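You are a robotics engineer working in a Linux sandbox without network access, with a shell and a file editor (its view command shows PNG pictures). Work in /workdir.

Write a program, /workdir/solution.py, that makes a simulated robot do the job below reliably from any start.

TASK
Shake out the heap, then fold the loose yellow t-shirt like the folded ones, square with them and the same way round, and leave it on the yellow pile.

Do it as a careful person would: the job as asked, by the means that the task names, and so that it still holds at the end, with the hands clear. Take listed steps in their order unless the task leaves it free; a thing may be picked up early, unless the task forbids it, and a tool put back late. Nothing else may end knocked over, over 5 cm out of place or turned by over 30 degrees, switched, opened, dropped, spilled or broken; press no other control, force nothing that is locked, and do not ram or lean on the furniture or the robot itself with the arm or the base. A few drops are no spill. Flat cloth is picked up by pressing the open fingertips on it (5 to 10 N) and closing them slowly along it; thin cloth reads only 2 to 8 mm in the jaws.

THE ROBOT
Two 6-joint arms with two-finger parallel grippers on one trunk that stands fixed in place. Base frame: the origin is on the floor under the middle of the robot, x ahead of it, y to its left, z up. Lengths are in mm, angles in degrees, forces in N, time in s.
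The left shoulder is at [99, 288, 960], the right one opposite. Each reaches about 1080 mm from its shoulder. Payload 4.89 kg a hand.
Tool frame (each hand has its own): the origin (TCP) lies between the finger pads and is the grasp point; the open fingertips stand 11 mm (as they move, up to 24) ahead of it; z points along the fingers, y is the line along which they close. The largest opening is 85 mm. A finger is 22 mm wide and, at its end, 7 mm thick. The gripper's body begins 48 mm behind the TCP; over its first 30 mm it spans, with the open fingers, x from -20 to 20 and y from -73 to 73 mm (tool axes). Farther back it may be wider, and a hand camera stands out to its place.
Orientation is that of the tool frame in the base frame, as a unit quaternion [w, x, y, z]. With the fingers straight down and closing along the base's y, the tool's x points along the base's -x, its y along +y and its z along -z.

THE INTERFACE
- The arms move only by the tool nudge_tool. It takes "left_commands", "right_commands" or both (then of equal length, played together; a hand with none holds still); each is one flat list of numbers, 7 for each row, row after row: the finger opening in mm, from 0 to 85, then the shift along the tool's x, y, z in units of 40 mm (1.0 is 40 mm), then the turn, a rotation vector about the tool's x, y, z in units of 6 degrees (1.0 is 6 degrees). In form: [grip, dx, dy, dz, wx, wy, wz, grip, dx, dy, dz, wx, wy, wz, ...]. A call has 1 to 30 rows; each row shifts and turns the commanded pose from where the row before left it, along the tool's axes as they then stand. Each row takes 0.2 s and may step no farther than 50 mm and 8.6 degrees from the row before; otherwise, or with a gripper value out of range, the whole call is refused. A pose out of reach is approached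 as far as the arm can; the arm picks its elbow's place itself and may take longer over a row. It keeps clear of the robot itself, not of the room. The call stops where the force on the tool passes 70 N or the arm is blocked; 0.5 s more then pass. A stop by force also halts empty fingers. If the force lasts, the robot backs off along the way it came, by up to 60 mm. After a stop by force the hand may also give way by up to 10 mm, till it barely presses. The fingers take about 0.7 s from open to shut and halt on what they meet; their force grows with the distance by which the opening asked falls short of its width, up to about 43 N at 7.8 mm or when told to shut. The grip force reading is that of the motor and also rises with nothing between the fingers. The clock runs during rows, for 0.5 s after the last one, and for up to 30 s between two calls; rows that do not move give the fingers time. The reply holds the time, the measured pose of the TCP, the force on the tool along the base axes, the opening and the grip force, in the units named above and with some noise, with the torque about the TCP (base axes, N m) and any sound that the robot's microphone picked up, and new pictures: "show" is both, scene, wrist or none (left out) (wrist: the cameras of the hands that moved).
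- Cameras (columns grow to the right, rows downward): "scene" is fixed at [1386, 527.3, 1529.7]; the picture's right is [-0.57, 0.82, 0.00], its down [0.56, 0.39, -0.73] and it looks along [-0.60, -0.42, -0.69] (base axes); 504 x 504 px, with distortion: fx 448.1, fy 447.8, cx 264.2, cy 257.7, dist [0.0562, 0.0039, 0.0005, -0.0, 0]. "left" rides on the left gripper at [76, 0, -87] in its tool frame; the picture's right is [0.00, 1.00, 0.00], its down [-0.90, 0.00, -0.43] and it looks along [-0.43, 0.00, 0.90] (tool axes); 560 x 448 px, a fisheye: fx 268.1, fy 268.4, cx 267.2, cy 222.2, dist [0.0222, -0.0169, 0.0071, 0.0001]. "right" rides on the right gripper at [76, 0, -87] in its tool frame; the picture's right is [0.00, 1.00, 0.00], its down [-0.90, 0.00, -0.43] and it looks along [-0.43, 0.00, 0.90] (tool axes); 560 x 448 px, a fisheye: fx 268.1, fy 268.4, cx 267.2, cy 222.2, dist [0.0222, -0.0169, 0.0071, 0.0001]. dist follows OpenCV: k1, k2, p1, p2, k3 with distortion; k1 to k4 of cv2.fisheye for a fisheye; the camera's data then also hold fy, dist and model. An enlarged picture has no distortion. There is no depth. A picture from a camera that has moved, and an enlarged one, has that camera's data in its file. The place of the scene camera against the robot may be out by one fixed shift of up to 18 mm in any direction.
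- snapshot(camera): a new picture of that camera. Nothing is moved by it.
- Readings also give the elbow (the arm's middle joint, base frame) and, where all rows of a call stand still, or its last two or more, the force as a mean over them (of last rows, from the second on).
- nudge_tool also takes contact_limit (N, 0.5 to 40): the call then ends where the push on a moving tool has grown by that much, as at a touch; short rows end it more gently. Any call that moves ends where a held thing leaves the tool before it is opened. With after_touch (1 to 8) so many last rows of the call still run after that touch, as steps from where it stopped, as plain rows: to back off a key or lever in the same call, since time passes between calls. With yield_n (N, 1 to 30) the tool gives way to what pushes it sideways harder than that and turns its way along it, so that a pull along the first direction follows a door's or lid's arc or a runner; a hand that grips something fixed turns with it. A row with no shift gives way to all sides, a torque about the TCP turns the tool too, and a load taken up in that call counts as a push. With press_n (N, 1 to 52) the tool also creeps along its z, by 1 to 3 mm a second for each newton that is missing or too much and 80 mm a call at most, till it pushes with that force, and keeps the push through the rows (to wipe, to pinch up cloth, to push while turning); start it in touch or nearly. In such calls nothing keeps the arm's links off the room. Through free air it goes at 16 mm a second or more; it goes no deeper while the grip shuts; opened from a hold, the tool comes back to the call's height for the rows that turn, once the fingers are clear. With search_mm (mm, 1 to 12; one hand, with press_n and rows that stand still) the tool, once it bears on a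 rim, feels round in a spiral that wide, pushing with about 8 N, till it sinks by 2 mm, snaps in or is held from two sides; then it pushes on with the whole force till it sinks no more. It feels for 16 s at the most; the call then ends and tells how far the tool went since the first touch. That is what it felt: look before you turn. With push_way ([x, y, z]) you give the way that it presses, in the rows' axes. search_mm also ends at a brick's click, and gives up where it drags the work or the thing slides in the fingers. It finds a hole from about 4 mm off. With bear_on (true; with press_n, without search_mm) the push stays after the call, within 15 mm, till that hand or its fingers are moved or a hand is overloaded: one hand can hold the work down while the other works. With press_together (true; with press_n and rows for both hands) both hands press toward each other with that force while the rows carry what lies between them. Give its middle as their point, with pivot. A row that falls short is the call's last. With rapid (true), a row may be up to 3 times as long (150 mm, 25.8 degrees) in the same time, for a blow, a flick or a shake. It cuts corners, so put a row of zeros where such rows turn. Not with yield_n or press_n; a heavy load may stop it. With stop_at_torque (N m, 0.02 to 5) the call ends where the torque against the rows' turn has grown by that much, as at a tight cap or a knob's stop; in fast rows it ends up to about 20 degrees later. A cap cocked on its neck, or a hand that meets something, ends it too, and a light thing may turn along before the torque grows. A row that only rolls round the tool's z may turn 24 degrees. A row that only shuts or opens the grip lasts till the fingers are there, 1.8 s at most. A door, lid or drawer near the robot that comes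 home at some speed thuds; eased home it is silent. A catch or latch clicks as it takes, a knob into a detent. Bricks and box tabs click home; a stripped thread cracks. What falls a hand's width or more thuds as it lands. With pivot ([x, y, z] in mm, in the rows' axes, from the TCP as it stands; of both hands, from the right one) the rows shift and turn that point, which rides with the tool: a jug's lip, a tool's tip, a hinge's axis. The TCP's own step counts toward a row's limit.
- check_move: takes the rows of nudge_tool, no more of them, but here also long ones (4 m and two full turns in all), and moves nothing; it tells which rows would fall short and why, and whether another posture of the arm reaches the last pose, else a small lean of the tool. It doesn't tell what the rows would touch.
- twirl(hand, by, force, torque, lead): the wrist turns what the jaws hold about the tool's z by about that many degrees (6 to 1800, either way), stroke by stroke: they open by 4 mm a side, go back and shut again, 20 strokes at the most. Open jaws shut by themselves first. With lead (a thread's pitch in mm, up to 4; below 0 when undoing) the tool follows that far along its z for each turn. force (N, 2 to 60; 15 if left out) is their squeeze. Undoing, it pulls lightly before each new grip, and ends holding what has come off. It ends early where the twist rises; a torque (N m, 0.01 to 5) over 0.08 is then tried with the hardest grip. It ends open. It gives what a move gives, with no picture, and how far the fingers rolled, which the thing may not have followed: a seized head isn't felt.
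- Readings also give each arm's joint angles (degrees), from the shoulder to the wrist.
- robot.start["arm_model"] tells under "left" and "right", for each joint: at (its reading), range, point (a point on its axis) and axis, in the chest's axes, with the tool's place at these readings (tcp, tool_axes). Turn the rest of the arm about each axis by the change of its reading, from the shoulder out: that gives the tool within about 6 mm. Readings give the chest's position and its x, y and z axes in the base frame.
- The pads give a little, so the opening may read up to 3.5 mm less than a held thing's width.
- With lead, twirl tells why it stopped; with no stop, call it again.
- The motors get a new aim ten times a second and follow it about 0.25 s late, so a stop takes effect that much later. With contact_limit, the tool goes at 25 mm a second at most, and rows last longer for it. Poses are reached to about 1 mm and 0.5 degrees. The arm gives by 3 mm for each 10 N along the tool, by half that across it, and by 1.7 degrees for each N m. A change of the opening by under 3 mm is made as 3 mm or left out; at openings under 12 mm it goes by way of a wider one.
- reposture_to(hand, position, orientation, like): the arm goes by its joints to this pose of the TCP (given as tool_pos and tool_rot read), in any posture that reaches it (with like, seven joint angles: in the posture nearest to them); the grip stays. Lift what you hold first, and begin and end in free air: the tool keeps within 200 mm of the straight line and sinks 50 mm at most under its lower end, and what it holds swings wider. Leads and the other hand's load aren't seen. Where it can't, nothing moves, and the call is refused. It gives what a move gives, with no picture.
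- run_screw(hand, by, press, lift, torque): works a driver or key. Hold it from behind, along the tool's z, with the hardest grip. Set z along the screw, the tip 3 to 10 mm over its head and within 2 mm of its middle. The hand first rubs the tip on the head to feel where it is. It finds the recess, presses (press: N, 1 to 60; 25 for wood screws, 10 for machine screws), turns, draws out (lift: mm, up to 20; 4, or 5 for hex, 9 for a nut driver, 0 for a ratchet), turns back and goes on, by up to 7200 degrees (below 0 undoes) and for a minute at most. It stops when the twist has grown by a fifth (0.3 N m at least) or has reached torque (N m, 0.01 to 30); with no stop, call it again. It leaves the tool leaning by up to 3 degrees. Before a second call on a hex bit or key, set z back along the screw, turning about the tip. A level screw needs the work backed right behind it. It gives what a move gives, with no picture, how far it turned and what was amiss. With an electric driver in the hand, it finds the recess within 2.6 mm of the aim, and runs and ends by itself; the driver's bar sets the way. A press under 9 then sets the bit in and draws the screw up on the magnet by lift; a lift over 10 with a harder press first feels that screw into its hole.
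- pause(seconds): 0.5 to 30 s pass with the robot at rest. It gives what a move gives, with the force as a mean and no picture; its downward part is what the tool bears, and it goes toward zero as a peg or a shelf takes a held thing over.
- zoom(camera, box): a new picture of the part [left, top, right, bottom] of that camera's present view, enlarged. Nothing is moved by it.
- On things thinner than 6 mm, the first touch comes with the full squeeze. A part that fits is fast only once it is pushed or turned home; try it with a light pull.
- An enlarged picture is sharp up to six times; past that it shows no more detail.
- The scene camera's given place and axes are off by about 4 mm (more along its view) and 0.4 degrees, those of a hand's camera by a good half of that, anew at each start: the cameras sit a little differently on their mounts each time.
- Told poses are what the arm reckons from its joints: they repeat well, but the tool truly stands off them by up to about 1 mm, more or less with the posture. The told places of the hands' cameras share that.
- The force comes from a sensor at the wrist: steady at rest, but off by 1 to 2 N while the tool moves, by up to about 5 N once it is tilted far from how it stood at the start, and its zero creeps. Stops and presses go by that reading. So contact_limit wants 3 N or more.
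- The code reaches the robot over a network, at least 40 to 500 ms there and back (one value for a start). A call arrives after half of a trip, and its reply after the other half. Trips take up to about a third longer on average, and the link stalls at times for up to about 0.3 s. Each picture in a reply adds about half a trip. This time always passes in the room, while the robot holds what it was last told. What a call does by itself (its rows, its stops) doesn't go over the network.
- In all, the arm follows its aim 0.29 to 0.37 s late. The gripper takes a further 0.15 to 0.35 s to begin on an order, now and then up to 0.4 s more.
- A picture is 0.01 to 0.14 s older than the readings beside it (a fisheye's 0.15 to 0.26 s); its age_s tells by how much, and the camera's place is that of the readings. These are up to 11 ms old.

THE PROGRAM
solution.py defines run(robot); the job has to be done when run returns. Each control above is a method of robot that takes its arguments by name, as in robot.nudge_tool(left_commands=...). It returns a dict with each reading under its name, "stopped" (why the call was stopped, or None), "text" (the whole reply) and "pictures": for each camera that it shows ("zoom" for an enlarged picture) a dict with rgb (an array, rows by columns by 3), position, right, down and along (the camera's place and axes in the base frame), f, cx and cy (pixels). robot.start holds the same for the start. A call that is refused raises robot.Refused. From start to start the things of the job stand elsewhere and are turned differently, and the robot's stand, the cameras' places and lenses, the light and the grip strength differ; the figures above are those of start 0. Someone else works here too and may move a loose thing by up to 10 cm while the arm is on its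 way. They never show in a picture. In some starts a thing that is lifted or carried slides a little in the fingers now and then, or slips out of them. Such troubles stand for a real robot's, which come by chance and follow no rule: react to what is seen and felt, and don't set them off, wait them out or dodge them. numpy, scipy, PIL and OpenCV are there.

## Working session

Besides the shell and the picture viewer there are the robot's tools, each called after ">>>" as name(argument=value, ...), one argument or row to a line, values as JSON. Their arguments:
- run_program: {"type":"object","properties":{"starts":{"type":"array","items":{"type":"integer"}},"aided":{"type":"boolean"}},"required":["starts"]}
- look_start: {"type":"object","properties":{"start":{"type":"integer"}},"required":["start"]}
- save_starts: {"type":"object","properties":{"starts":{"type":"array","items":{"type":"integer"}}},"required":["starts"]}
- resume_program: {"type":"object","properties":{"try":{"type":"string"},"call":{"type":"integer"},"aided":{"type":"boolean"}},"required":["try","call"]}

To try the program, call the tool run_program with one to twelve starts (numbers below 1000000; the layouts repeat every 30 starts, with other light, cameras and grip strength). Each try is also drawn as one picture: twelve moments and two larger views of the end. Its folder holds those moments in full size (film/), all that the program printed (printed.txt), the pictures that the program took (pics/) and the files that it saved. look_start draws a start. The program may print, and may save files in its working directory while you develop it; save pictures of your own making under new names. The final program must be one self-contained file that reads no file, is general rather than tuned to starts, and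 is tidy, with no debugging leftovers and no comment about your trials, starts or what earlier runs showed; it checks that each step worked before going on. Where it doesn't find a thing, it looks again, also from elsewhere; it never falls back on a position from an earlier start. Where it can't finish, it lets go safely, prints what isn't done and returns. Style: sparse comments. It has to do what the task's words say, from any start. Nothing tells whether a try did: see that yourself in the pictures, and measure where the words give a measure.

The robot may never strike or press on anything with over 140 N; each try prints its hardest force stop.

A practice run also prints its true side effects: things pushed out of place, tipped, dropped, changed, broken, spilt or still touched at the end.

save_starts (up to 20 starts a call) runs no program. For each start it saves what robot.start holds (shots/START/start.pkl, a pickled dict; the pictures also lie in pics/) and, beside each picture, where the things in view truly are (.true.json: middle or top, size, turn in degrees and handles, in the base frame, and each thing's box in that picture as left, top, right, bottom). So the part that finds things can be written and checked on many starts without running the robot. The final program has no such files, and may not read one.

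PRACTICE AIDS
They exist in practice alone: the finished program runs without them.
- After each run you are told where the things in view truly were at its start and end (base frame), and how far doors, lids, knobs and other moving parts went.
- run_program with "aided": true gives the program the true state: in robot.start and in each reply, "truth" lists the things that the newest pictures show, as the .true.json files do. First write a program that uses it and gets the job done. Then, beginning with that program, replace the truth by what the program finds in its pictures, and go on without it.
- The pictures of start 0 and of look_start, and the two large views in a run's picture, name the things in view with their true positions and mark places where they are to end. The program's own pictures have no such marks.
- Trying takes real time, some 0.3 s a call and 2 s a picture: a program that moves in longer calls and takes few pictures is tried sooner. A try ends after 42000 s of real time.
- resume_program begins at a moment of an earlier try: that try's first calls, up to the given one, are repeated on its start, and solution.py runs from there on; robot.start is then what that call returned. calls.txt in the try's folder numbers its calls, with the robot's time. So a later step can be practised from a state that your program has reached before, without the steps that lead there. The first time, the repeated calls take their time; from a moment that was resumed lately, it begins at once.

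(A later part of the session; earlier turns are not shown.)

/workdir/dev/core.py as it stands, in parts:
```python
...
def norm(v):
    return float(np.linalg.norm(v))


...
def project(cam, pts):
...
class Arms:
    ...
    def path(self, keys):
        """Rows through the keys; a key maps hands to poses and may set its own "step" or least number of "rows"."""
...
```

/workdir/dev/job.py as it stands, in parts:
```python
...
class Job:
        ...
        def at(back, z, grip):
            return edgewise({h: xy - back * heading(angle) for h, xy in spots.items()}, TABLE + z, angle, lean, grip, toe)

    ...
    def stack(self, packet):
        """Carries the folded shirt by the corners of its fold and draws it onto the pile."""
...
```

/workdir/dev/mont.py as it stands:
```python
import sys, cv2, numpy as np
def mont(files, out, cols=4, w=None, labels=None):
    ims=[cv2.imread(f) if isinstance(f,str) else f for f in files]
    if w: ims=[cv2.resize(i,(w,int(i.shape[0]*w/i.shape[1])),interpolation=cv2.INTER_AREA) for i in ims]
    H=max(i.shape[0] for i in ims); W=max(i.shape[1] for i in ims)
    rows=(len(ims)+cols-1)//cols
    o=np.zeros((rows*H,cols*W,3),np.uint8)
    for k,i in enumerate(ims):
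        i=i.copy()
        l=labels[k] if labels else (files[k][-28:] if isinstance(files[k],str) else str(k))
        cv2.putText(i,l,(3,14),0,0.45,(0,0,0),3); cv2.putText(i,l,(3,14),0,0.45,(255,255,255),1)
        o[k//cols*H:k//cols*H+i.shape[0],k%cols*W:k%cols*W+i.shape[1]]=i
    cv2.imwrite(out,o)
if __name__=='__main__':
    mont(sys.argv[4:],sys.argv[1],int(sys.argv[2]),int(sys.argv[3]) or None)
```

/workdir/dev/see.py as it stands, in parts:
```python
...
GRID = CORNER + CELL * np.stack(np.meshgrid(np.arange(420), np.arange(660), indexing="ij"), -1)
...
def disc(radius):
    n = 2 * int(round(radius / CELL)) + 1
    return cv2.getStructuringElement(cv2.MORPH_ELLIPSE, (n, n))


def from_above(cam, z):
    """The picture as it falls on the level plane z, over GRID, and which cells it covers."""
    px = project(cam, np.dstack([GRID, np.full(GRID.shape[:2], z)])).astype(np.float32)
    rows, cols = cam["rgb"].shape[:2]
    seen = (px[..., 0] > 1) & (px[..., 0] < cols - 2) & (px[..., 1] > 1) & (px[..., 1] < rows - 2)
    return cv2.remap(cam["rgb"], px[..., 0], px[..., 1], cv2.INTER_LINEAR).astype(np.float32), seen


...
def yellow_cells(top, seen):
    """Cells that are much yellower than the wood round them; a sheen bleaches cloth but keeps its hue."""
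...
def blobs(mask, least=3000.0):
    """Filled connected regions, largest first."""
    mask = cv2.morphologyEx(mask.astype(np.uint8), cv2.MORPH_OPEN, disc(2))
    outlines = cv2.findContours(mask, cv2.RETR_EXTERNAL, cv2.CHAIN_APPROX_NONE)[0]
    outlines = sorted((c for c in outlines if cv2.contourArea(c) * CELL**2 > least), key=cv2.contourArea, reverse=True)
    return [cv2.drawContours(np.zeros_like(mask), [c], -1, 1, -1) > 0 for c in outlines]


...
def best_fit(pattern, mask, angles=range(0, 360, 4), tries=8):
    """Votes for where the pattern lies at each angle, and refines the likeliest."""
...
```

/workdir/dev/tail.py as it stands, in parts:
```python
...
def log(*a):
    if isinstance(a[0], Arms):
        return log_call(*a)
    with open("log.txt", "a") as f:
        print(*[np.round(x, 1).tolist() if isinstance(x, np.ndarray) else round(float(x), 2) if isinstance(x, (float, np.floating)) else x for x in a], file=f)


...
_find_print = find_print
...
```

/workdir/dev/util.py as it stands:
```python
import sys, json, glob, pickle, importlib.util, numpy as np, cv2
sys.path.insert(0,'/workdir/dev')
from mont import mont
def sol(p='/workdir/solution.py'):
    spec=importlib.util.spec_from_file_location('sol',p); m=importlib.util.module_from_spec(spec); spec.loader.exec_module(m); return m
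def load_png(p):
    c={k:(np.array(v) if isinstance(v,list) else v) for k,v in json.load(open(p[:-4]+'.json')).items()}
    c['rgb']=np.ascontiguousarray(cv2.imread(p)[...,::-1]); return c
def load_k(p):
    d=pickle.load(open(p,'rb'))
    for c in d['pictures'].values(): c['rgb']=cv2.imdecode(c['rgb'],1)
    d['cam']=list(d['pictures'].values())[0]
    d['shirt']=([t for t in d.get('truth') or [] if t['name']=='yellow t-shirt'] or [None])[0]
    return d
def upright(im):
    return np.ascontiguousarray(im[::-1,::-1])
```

View /workdir/view/s0.png

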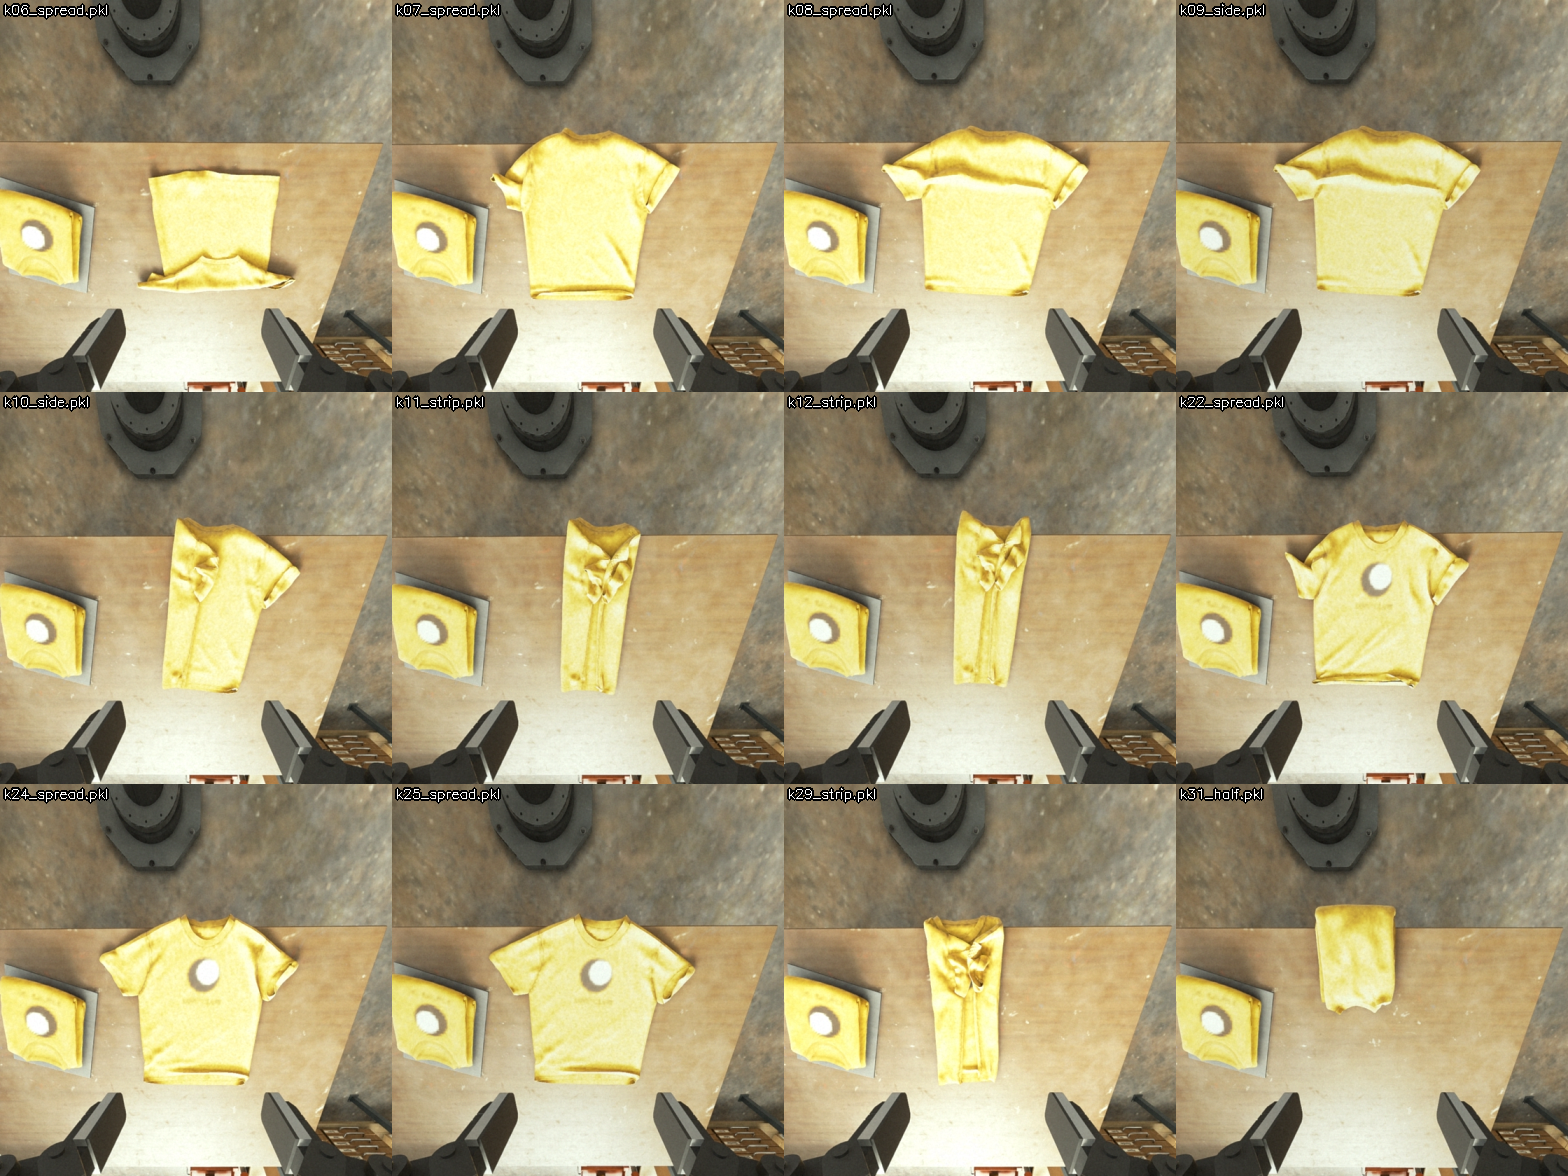

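```bash
cd /workdir; cat > dev/t7.py <<'EOF'
import sys, glob, re
sys.path.insert(0,'/workdir/dev')
from util import *
import numpy as np
S=sol()
def fp(top,mask,near):
    _, g, b = np.moveaxis(top, -1, 0)
    inner = cv2.erode(mask.astype(np.uint8), S.disc(4)).astype(np.float32)
    colour = inner*(g - b) / (g + 10)
    def total(r):
        k=S.disc(r).astype(np.float32)
        return cv2.filter2D(np.dstack([colour,inner]),-1,k)
    a=total(38); ring=total(58)-total(44)
    ring_c=ring[...,0]/(ring[...,1]+1); a_c=a[...,0]/(a[...,1]+1)
    con=(1-a_c/np.maximum(ring_c,0.02))*(a[...,1]>0.9*S.disc(38).sum())*(np.linalg.norm(S.GRID-near,axis=2)<60)
    i=np.unravel_index(con.argmax(),con.shape)
    return con[i],S.GRID[i]
out={}
for d in sorted(glob.glob("/workdir/runs/01[5-9]_start*")+glob.glob("/workdir/runs/020_start*")):
    for k in sorted(glob.glob(d+"/k*.pkl")):
        tag=k.split('_')[-1][:-4]
        if tag not in ('spread','half','end','pile'): continue
        if tag=='pile' and not k.endswith('k01_pile.pkl'): continue
        r=load_k(k); cam=r["cam"]; t=r['shirt']
        if tag=='spread':
            if t is None or t['lies_open']<0.82: continue
            top,seen=S.from_above(cam,744)
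            m=S.blobs(S.yellow_cells(top,seen)&(S.GRID[...,1]>-130)&(S.GRID[...,0]>525))[0]
            f=S.best_fit(S.SHIRT,m)
            c=np.array(t['own_corners']); up=c[0][1]<c[1][1]
            near=f.at(S.PRINT); tag+='_up' if up else '_down'
        elif tag=='half':
            top,seen=S.from_above(cam,756)
            m=S.blobs(S.yellow_cells(top,seen)&(S.GRID[...,1]>-60)&(S.GRID[...,0]>500))[0]
            near=S.GRID[m].mean(0)
        else:
            top,seen=S.from_above(cam,774 if tag=='pile' else 802)
            bl=S.blobs(S.yellow_cells(top,seen)&(S.GRID[...,1]<0),20000)
            if not bl: continue
            m=bl[0]; near=S.GRID[m].mean(0)
        con,spot=fp(top,m,near); area,old=S._find_print(top,m,near)
        out.setdefault(tag,[]).append((round(float(con),2),int(area),np.round(spot-old).tolist(),k[14:]))
for tag,v in out.items():
    v.sort(); print(tag,len(v)); 
    for x in v[:6]+v[-4:]: print('  ',x)
EOF
time python dev/t7.py
```

```text
Traceback (most recent call last):
  File "/workdir/dev/t7.py", line 34, in <module>
    m=S.blobs(S.yellow_cells(top,seen)&(S.GRID[...,1]>-60)&(S.GRID[...,0]>500))[0]
      ~~~~~~~~~~~~~~~~~~~~~~~~~~~~~~~~~~~~~~~~~~~~~~~~~~~~~~~~~~~~~~~~~~~~~~~~~^^^
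IndexError: list index out of range

real	0m8.971s
user	0m8.520s
sys	0m0.602s
```

```bash
cd /workdir; sed -i 's/m=S.blobs(S.yellow_cells(top,seen)&(S.GRID\[...,1\]>-60)&(S.GRID\[...,0\]>500))\[0\]/bl=S.blobs(S.yellow_cells(top,seen)\&(S.GRID[...,1]>-60)\&(S.GRID[...,0]>500))\n            if not bl: continue\n            m=bl[0]/' dev/t7.py; time python dev/t7.py
```

```text
pile 69
   (0.74, 572, [6.0, -8.0], '020_start0/k01_pile.pkl')
   (0.76, 1748, [4.0, -14.0], '020_start11/k01_pile.pkl')
   (0.78, 1700, [8.0, -11.0], '017_start14/k01_pile.pkl')
   (0.78, 1700, [8.0, -11.0], '019_start14/k01_pile.pkl')
   (0.78, 1724, [8.0, -12.0], '015_start14/k01_pile.pkl')
   (0.79, 1712, [8.0, -11.0], '018_start14/k01_pile.pkl')
   (0.88, 2056, [7.0, -13.0], '020_start2/k01_pile.pkl')
   (0.88, 2060, [7.0, -13.0], '018_start2/k01_pile.pkl')
   (0.9, 1988, [11.0, -7.0], '020_start16/k01_pile.pkl')
   (0.9, 1996, [11.0, -7.0], '015_start16/k01_pile.pkl')
spread_down 81
   (0.0, 0, [57.0, 18.0], '020_start1/k15_spread.pkl')
   (0.01, 0, [-58.0, 16.0], '020_start1/k06_spread.pkl')
   (0.01, 0, [-35.0, -48.0], '019_start15/k10_spread.pkl')
   (0.01, 0, [-21.0, -56.0], '019_start1/k08_spread.pkl')
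   (0.01, 0, [15.0, 32.0], '019_start18/k10_spread.pkl')
   (0.01, 0, [26.0, -54.0], '020_start1/k05_spread.pkl')
   (0.1, 0, [57.0, 16.0], '015_start5/k05_spread.pkl')
   (0.15, 0, [-56.0, -21.0], '020_start0/k07_spread.pkl')
   (0.17, 0, [-17.0, 37.0], '015_start7/k07_spread.pkl')
   (0.34, 0, [18.0, -57.0], '020_start0/k08_spread.pkl')
half 68
   (0.04, 0, [31.0, 16.0], '015_start16/k17_half.pkl')
   (0.05, 0, [-16.0, -21.0], '015_start16/k19_half.pkl')
   (0.07, 0, [-25.0, -44.0], '015_start6/k17_half.pkl')
   (0.09, 0, [-30.0, -51.0], '017_start10/k12_half.pkl')
   (0.09, 0, [-25.0, -42.0], '015_start6/k15_half.pkl')
   (0.09, 0, [23.0, -23.0], '017_start1/k13_half.pkl')
   (0.93, 1972, [10.0, -10.0], '017_start8/k17_half.pkl')
   (0.93, 2096, [10.0, -11.0], '019_start15/k20_half.pkl')
   (0.93, 2164, [9.0, -12.0], '020_start1/k20_half.pkl')
   (0.95, 1976, [9.0, -11.0], '017_start8/k15_half.pkl')
end 57
   (0.27, 0, [-56.0, -20.0], '017_start10/k16_end.pkl')
   (0.27, 0, [4.0, -39.0], '017_start1/k17_end.pkl')
   (0.51, 380, [18.0, -43.0], '015_start6/k20_end.pkl')
   (0.54, 1060, [15.0, -8.0], '015_start16/k22_end.pkl')
   (0.62, 1144, [2.0, -16.0], '015_start14/k14_end.pkl')
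   (0.67, 1136, [5.0, -17.0], '016_start5/k06_end.pkl')
   (0.92, 1892, [15.0, -8.0], '019_start15/k21_end.pkl')
   (0.93, 2012, [7.0, -13.0], '017_start2/k16_end.pkl')
   (0.93, 2068, [7.0, -13.0], '019_start2/k19_end.pkl')
   (0.93, 2104, [7.0, -12.0], '020_start2/k24_end.pkl')
spread_up 8
   (0.1, 0, [-1.0, 56.0], '020_start16/k06_spread.pkl')
   (0.58, 160, [-3.0, 9.0], '020_start0/k25_spread.pkl')
   (0.58, 184, [-3.0, 11.0], '020_start0/k22_spread.pkl')
   (0.64, 204, [-6.0, 8.0], '020_start0/k24_spread.pkl')
   (0.76, 1512, [-6.0, 11.0], '020_start12/k10_spread.pkl')
   (0.84, 1908, [-8.0, 10.0], '020_start19/k21_spread.pkl')
   (0.76, 1512, [-6.0, 11.0], '020_start12/k10_spread.pkl')
   (0.84, 1908, [-8.0, 10.0], '020_start19/k21_spread.pkl')
   (0.89, 1920, [-7.0, 11.0], '020_start9/k22_spread.pkl')
   (0.91, 2056, [-7.0, 11.0], '020_start16/k07_spread.pkl')
real	0m45.513s
user	0m42.393s
sys	0m3.335s
```

```bash
cd /workdir; grep -h "PIC.*_\?end \|PIC.*slant" runs/020_start*/log.txt | grep " end " | sed 's/.*\], \([0-9.]*\), \([0-9.]*\))/\1 \2/' | tr '\n' ';'; python - <<'EOF'
import sys,glob; sys.path.insert(0,'dev')
from util import *
S=sol()
ims=[];names=[]
def ortho(f,z):
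    d=load_k(f)
    g=np.stack(np.meshgrid(np.arange(1040,520,-1.3),np.arange(450,-110,-1.3),indexing='ij'),-1)
    px=S.project(d['cam'],np.dstack([g,np.full(g.shape[:2],z)])).astype(np.float32)
    return cv2.remap(d['cam']['rgb'],px[...,0],px[...,1],cv2.INTER_CUBIC)[...,::-1].copy()
for s,first in ((0,True),(12,False),(16,False),(19,False)):
    fs=sorted(glob.glob(f'runs/020_start{s}/k*.pkl'))
    h=[i for i,f in enumerate(fs) if f.endswith('half.pkl')]
    h=h[0] if first else h[-1]
    sides=[i for i,f in enumerate(fs[:h]) if f.endswith('side.pkl')][-2:]
    for i in sides+[sides[-1]+1,h]:
        ims.append(ortho(fs[i],750)); names.append(f's{s} '+fs[i].split('/')[-1])
mont(ims,'view/s0.png',4,None,names)
EOF
```

```text
0.27 823.0;0.27 822.0;0.27 832.0;0.26 825.0;0.28 829.0;0.27 823.0;0.27 824.0;0.27 821.0;0.29 821.0;0.25 823.0;0.27 824.0;0.28 821.0;0.27 820.0;
```

View /workdir/view/s0.png

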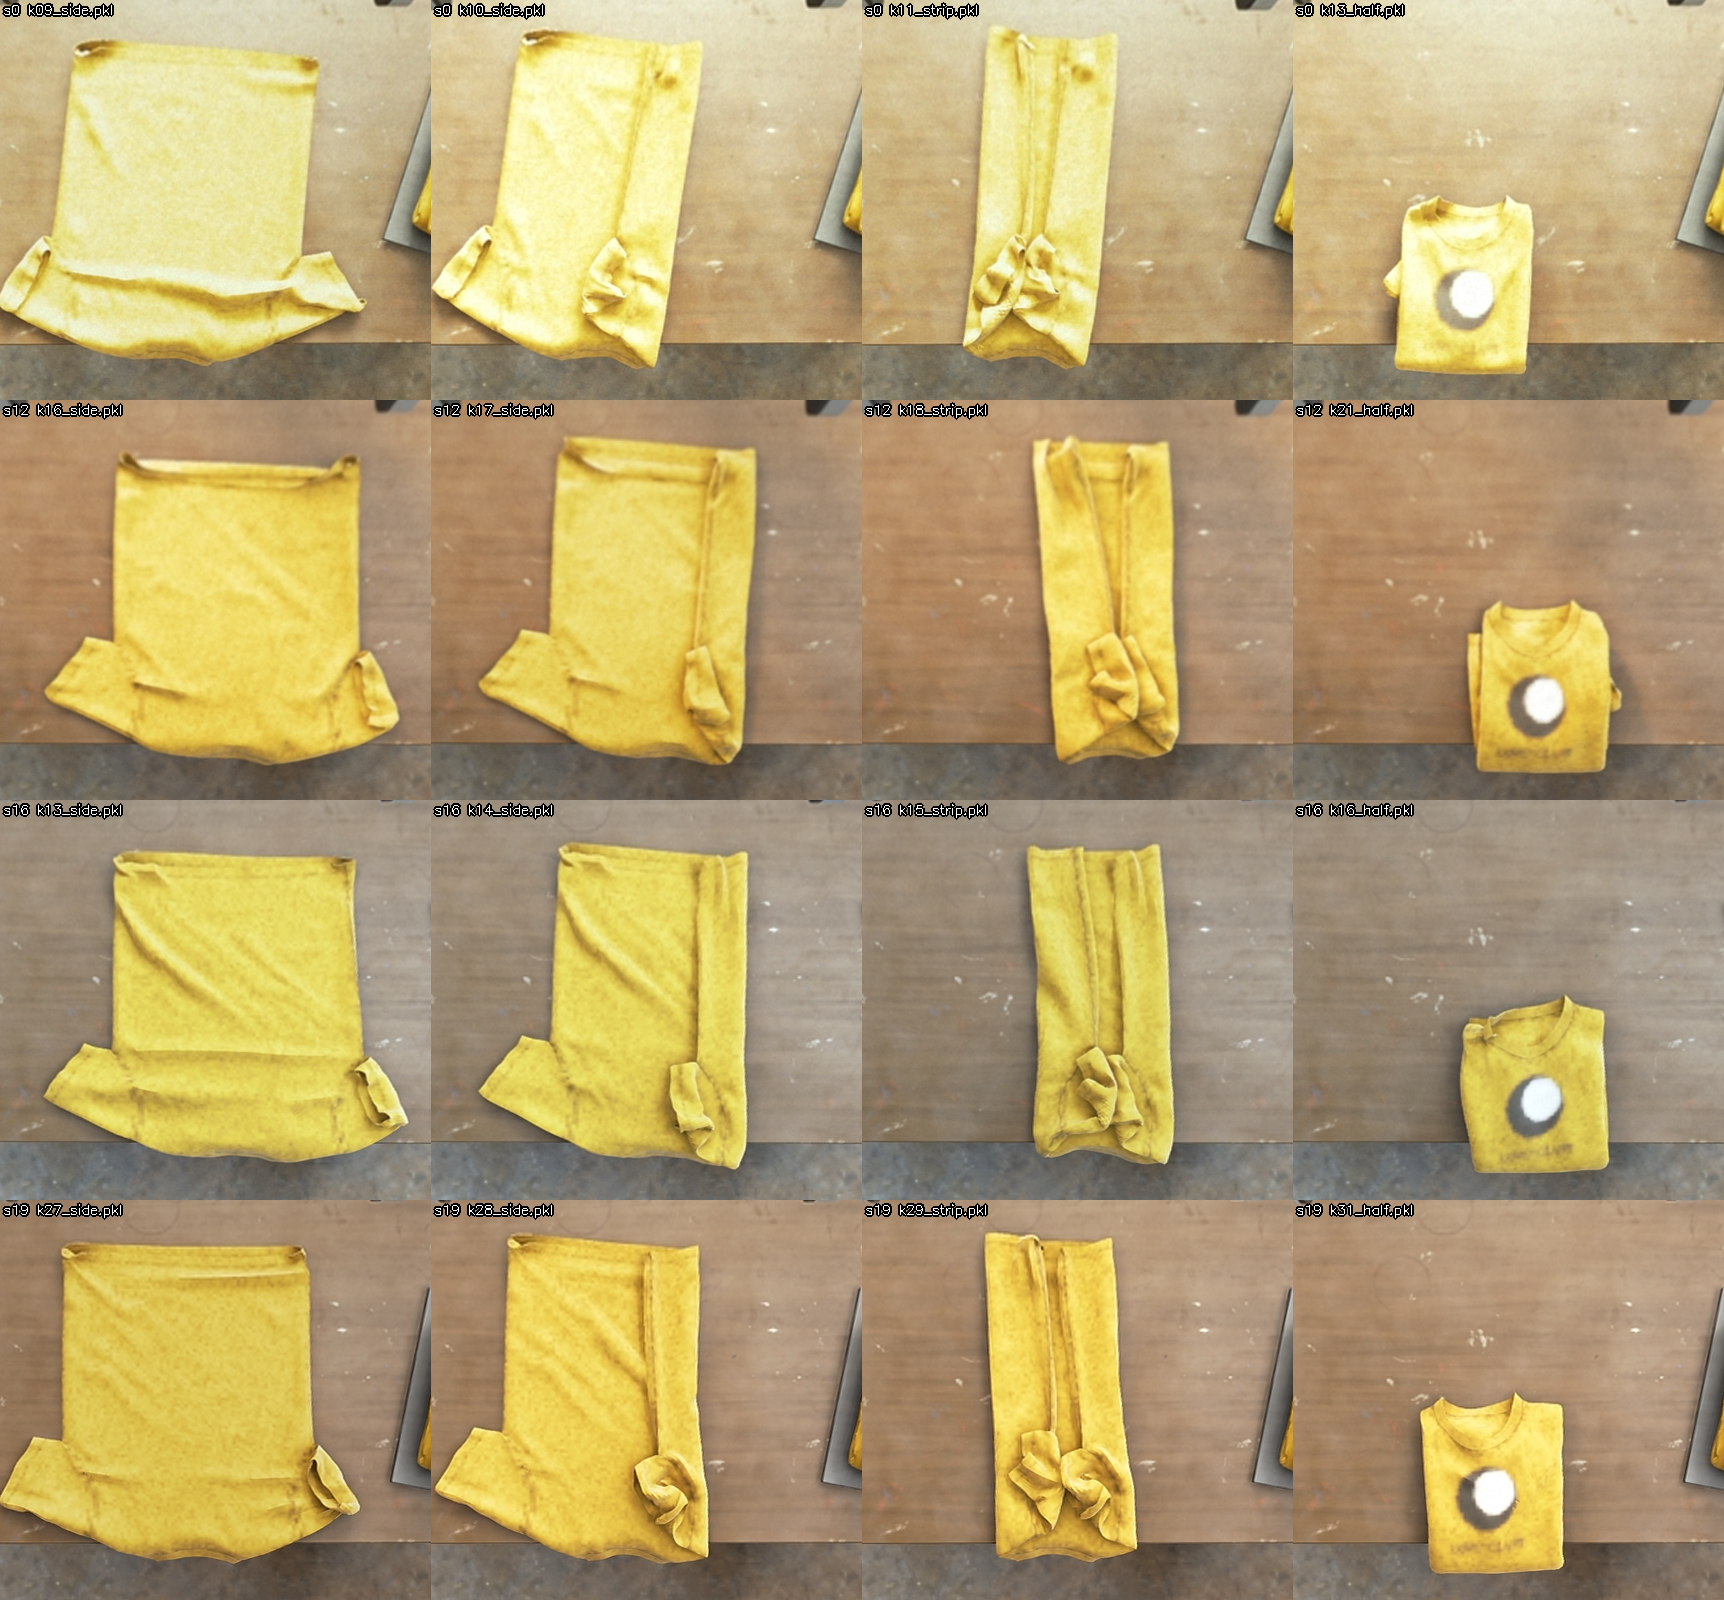

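```bash
cd /workdir; python - <<'EOF'
import sys,glob; sys.path.insert(0,'dev')
from util import *
ims=[];names=[]
for s in (1,2,3,9,6,7,11,12,13,16,19):
    f=sorted(glob.glob(f'runs/020_start{s}/k*end_scene.pkl'))[-1]
    im=load_k(f)['cam']['rgb'][...,::-1]
    ims.append(cv2.resize(im,(440,440),interpolation=cv2.INTER_AREA)); names.append(f's{s}')
mont(ims,'view/s0.png',4,None,names)
EOF
```

```text
(no output)
```

View /workdir/view/s0.png

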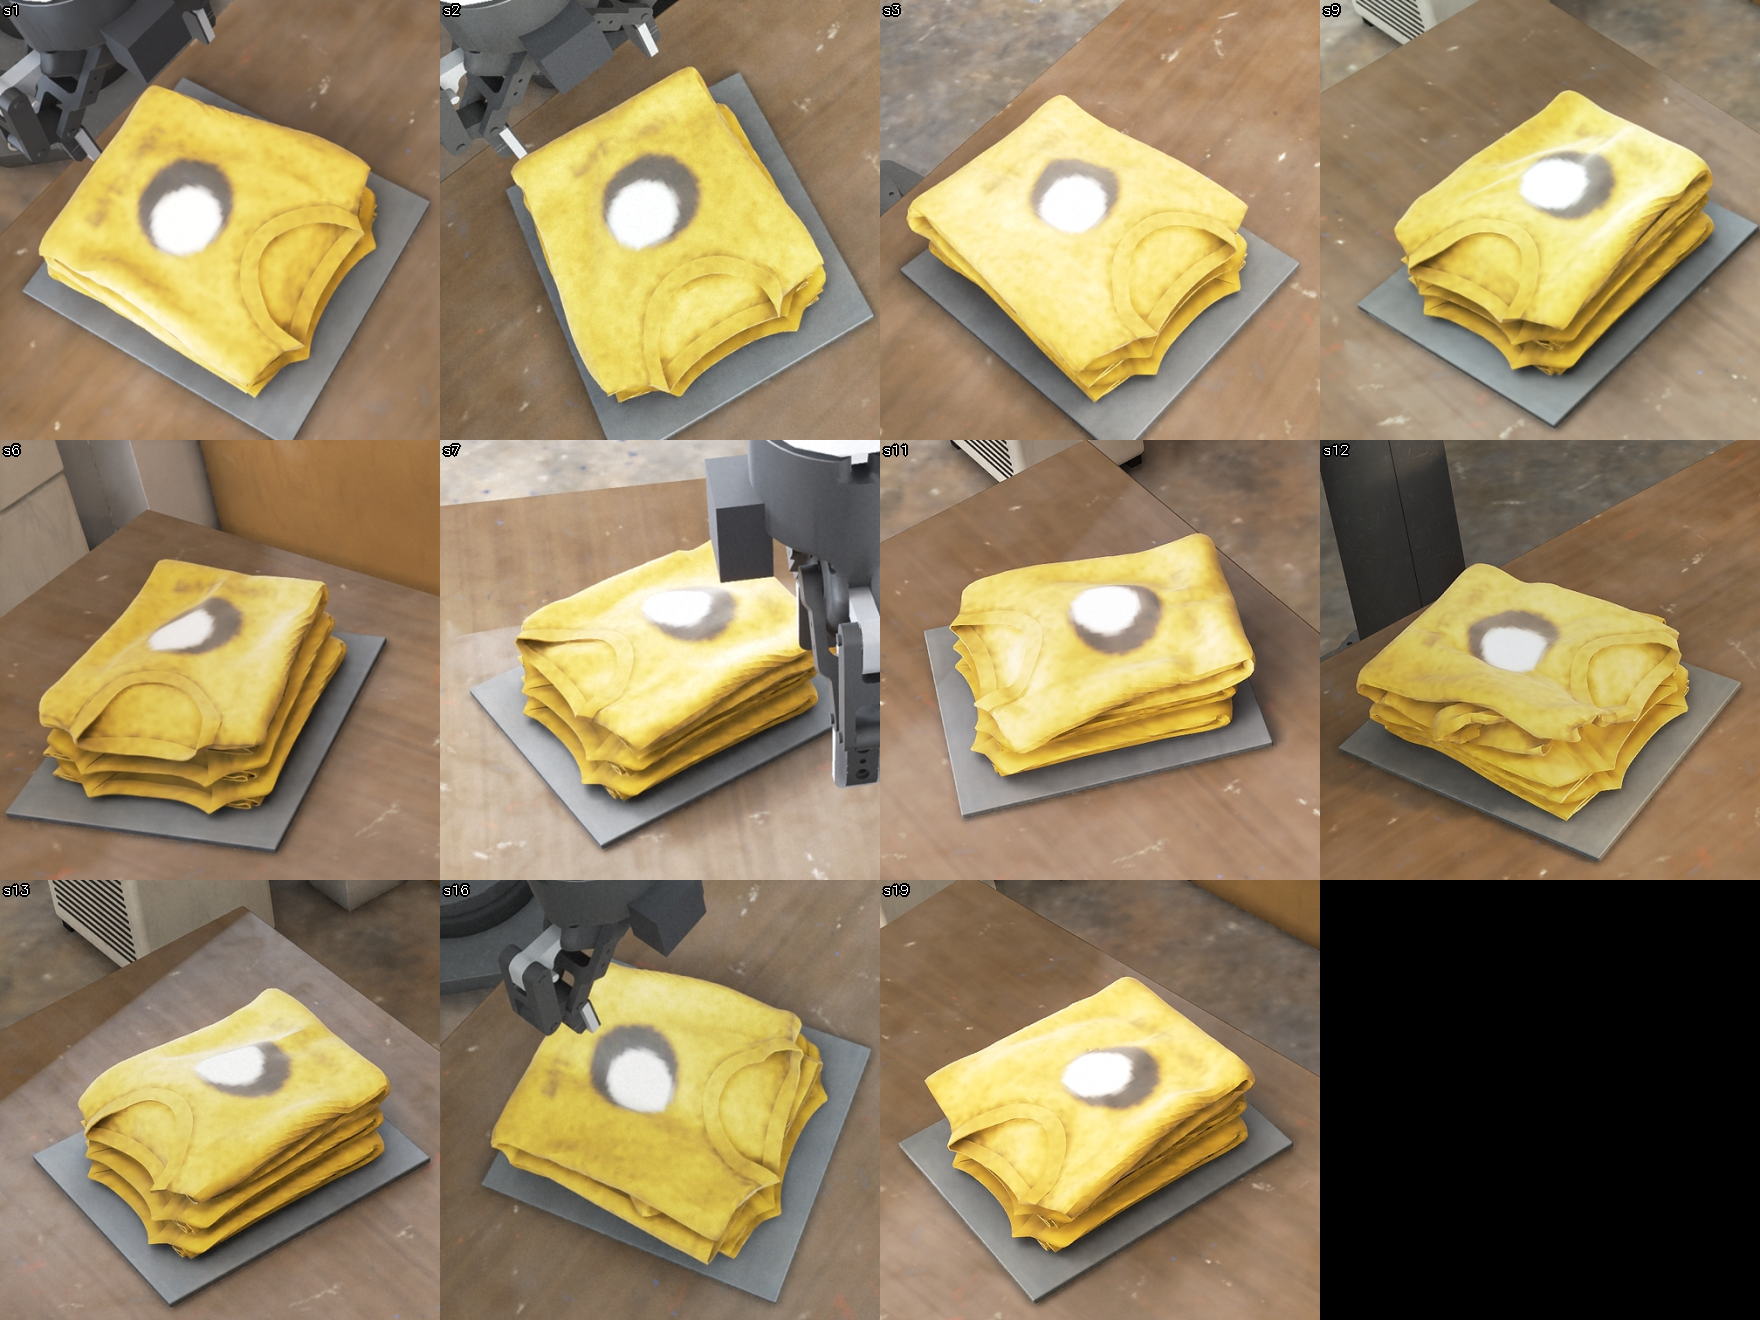

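```bash
cd /workdir; cat > dev/t8.py <<'EOF'
import sys, glob, re, ast
import numpy as np
num=lambda l:[float(v) for v in re.findall(r'-?\d+\.?\d*',l)]
for d in sorted(glob.glob("/workdir/runs/01[89]_start*")+glob.glob("/workdir/runs/020_start*")):
    T=None; st=None; tries=[]; sp=None
    for l in open(d+'/log.txt'):
        if l.startswith('PIC') and '([[' in l: T=np.array(ast.literal_eval(l[l.index('([['):])[0],float)
        elif l.startswith('try'): last=num(l)
        elif l.startswith('plan'): tries.append(last)
        elif l.startswith('strip ') :
            x,y,a=num(l)[:3]; a=np.radians(a); R=np.array([[np.cos(a),np.sin(a)],[-np.sin(a),np.cos(a)]])
            if st is None: st=((T[2:,:2]-(x,y))@R.T,num(l)[4])
        elif l.startswith('packet ') and st is not None:
            x,y,a=num(l)[:3]; a=np.radians(a); R=np.array([[np.cos(a),np.sin(a)],[-np.sin(a),np.cos(a)]])
            p=(T[2:,:2]-(x,y))@R.T
            out=re.search(r'out (\S+)',l).group(1)
            print(d[14:].ljust(12),'patch',[[round(v) for v in t[:4]] for t in tries[-2:]],'strip',st[0].round().astype(int).tolist(),round(st[1]),'packet',p.round().astype(int).tolist(),'out',out)
            st=None
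EOF
python dev/t8.py
```

```text
018_start1   patch [[323, 227, 334, 17], [322, 219, 334, 30]] strip [[334, 29], [341, -58]] 90 packet [[116, -48], [131, 78]] out 1.24
018_start10  patch [[313, 224, 329, 20], [329, 200, 337, 70]] strip [[334, 28], [347, -68]] 86 packet [[127, -76], [155, 42]] out 5.13
018_start15  patch [[307, 228, 307, -20], [318, 227, 318, 1]] strip [[319, -51], [326, -1]] 78 packet [[90, 54], [155, 7]] out 3.0
018_start3   patch [[313, 179, 313, 29], [307, 193, 307, 24]] strip [[352, -9], [298, -24]] 75 packet [[115, -8], [46, 52]] out 2.54
018_start4   patch [[324, 217, 324, -9], [319, 222, 319, -2]] strip [[347, -18], [344, 4]] 81 packet [[115, 27], [142, -5]] out 2.39
018_start6   patch [[322, 202, 334, 42], [298, 182, 321, 85]] strip [[327, 55], [300, -96]] 92 packet [[135, -65], [133, 78]] out 2.83
018_start7   patch [[317, 201, 317, 7], [314, 193, 314, 24]] strip [[342, -14], [348, -34]] 87 packet [[133, -18], [128, 39]] out 5.05
018_start8   patch [[313, 224, 313, -16], [318, 210, 318, 30]] strip [[310, -47], [320, -22]] 79 packet [[103, 51], [113, 38]] out 1.18
019_start1   patch [[331, 240, 338, -6], [328, 214, 336, 52]] strip [[326, 10], [334, -66]] 80 packet [[103, -71], [149, 50]] out 1.78
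019_start10  patch [[304, 219, 325, 15], [316, 235, 331, 31]] strip [[321, 30], [333, -31]] 78 packet [[78, -51], [100, 72]] out 2.03
019_start14  patch [[325, 223, 322, 7], [324, 221, 322, 27]] strip [[304, 8], [319, -40]] 77 packet [[139, -83], [170, 30]] out 4.28
019_start15  patch [[328, 238, 324, 0], [329, 217, 324, 31]] strip [[323, 7], [342, -47]] 80 packet [[118, 1], [128, 83]] out 1.05
019_start18  patch [[312, 223, 321, 11], [318, 224, 325, 24]] strip [[342, 30], [341, -47]] 83 packet [[143, -68], [106, 70]] out 1.13
019_start2   patch [[309, 225, 314, 9], [335, 219, 327, 31]] strip [[321, 14], [329, -48]] 85 packet [[125, -59], [161, 49]] out 2.01
019_start3   patch [[324, 212, 321, 22], [317, 235, 318, 7]] strip [[327, 30], [324, -26]] 86 packet [[145, -72], [118, 50]] out 3.28
019_start4   patch [[328, 237, 337, -7], [329, 229, 337, 9]] strip [[344, -4], [344, -8]] 85 packet [[180, -23], [162, 49]] out 2.46
019_start5   patch [[321, 235, 320, -5], [333, 228, 326, 34]] strip [[308, 6], [309, -19]] 78 packet [[112, -9], [151, 58]] out 1.19
019_start6   patch [[338, 225, 341, 9], [331, 225, 338, 26]] strip [[351, 30], [345, -44]] 85 packet [[168, -48], [155, 65]] out 1.31
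019_start8   patch [[329, 235, 324, -1], [332, 226, 326, 40]] strip [[327, 17], [341, -46]] 83 packet [[124, -44], [155, 36]] out 4.5
020_start0   patch [[308, 232, 315, 6], [332, 200, 334, 60]] strip [[335, 27], [347, -62]] 81 packet [[137, -51], [111, 98]] out 20.92
020_start0   patch [[326, 232, 333, 6], [337, 212, 339, 48]] strip [[341, -52], [345, 30]] 84 packet [[160, 56], [122, -73]] out 1.07
020_start1   patch [[325, 233, 332, 5], [333, 225, 335, 27]] strip [[345, 32], [344, -26]] 83 packet [[156, -32], [135, 76]] out 1.42
020_start11  patch [[323, 225, 330, 13], [326, 220, 328, 38]] strip [[327, 28], [342, -46]] 82 packet [[143, -31], [152, 44]] out 1.8
020_start12  patch [[315, 188, 322, 50], [332, 234, 334, 2]] strip [[354, 27], [325, -25]] 80 packet [[86, -101], [92, 84]] out 15.42
020_start13  patch [[331, 235, 338, 3], [316, 214, 318, 32]] strip [[330, 20], [306, -33]] 82 packet [[133, -66], [117, 40]] out 1.63
020_start16  patch [[329, 202, 336, 36], [340, 222, 342, 14]] strip [[357, 5], [318, -30]] 88 packet [[148, -66], [132, 74]] out 5.35
020_start19  patch [[323, 226, 330, 12], [320, 228, 322, 23]] strip [[322, 21], [330, -46]] 81 packet [[156, -43], [153, 45]] out 1.75
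020_start19  patch [[340, 189, 347, 49], [320, 208, 322, 28]] strip [[360, 27], [311, -66]] 88 packet [[163, -46], [136, 64]] out 1.83
020_start2   patch [[311, 228, 318, 10], [316, 219, 318, 20]] strip [[330, 5], [317, -31]] 80 packet [[111, -28], [115, 65]] out 2.89
020_start2   patch [[326, 229, 333, 9], [335, 222, 337, 26]] strip [[341, 21], [341, -38]] 82 packet [[156, -50], [142, 58]] out 1.54
020_start3   patch [[325, 224, 332, 14], [311, 209, 313, 27]] strip [[348, 16], [329, -69]] 91 packet [[151, -37], [136, 67]] out 1.85
020_start6   patch [[326, 226, 333, 12], [322, 224, 324, 36]] strip [[335, 13], [318, -48]] 76 packet [[133, -51], [134, 67]] out 2.14
020_start7   patch [[316, 221, 322, 17], [328, 219, 330, 41]] strip [[308, 30], [335, -42]] 83 packet [[107, -29], [133, 53]] out 2.21
020_start9   patch [[323, 210, 330, 28], [321, 226, 323, 20]] strip [[330, 46], [327, -28]] 86 packet [[151, -29], [126, 59]] out 2.81
020_start9   patch [[321, 215, 328, 23], [328, 224, 330, 22]] strip [[332, 35], [333, -30]] 81 packet [[153, -46], [137, 53]] out 2.86
```

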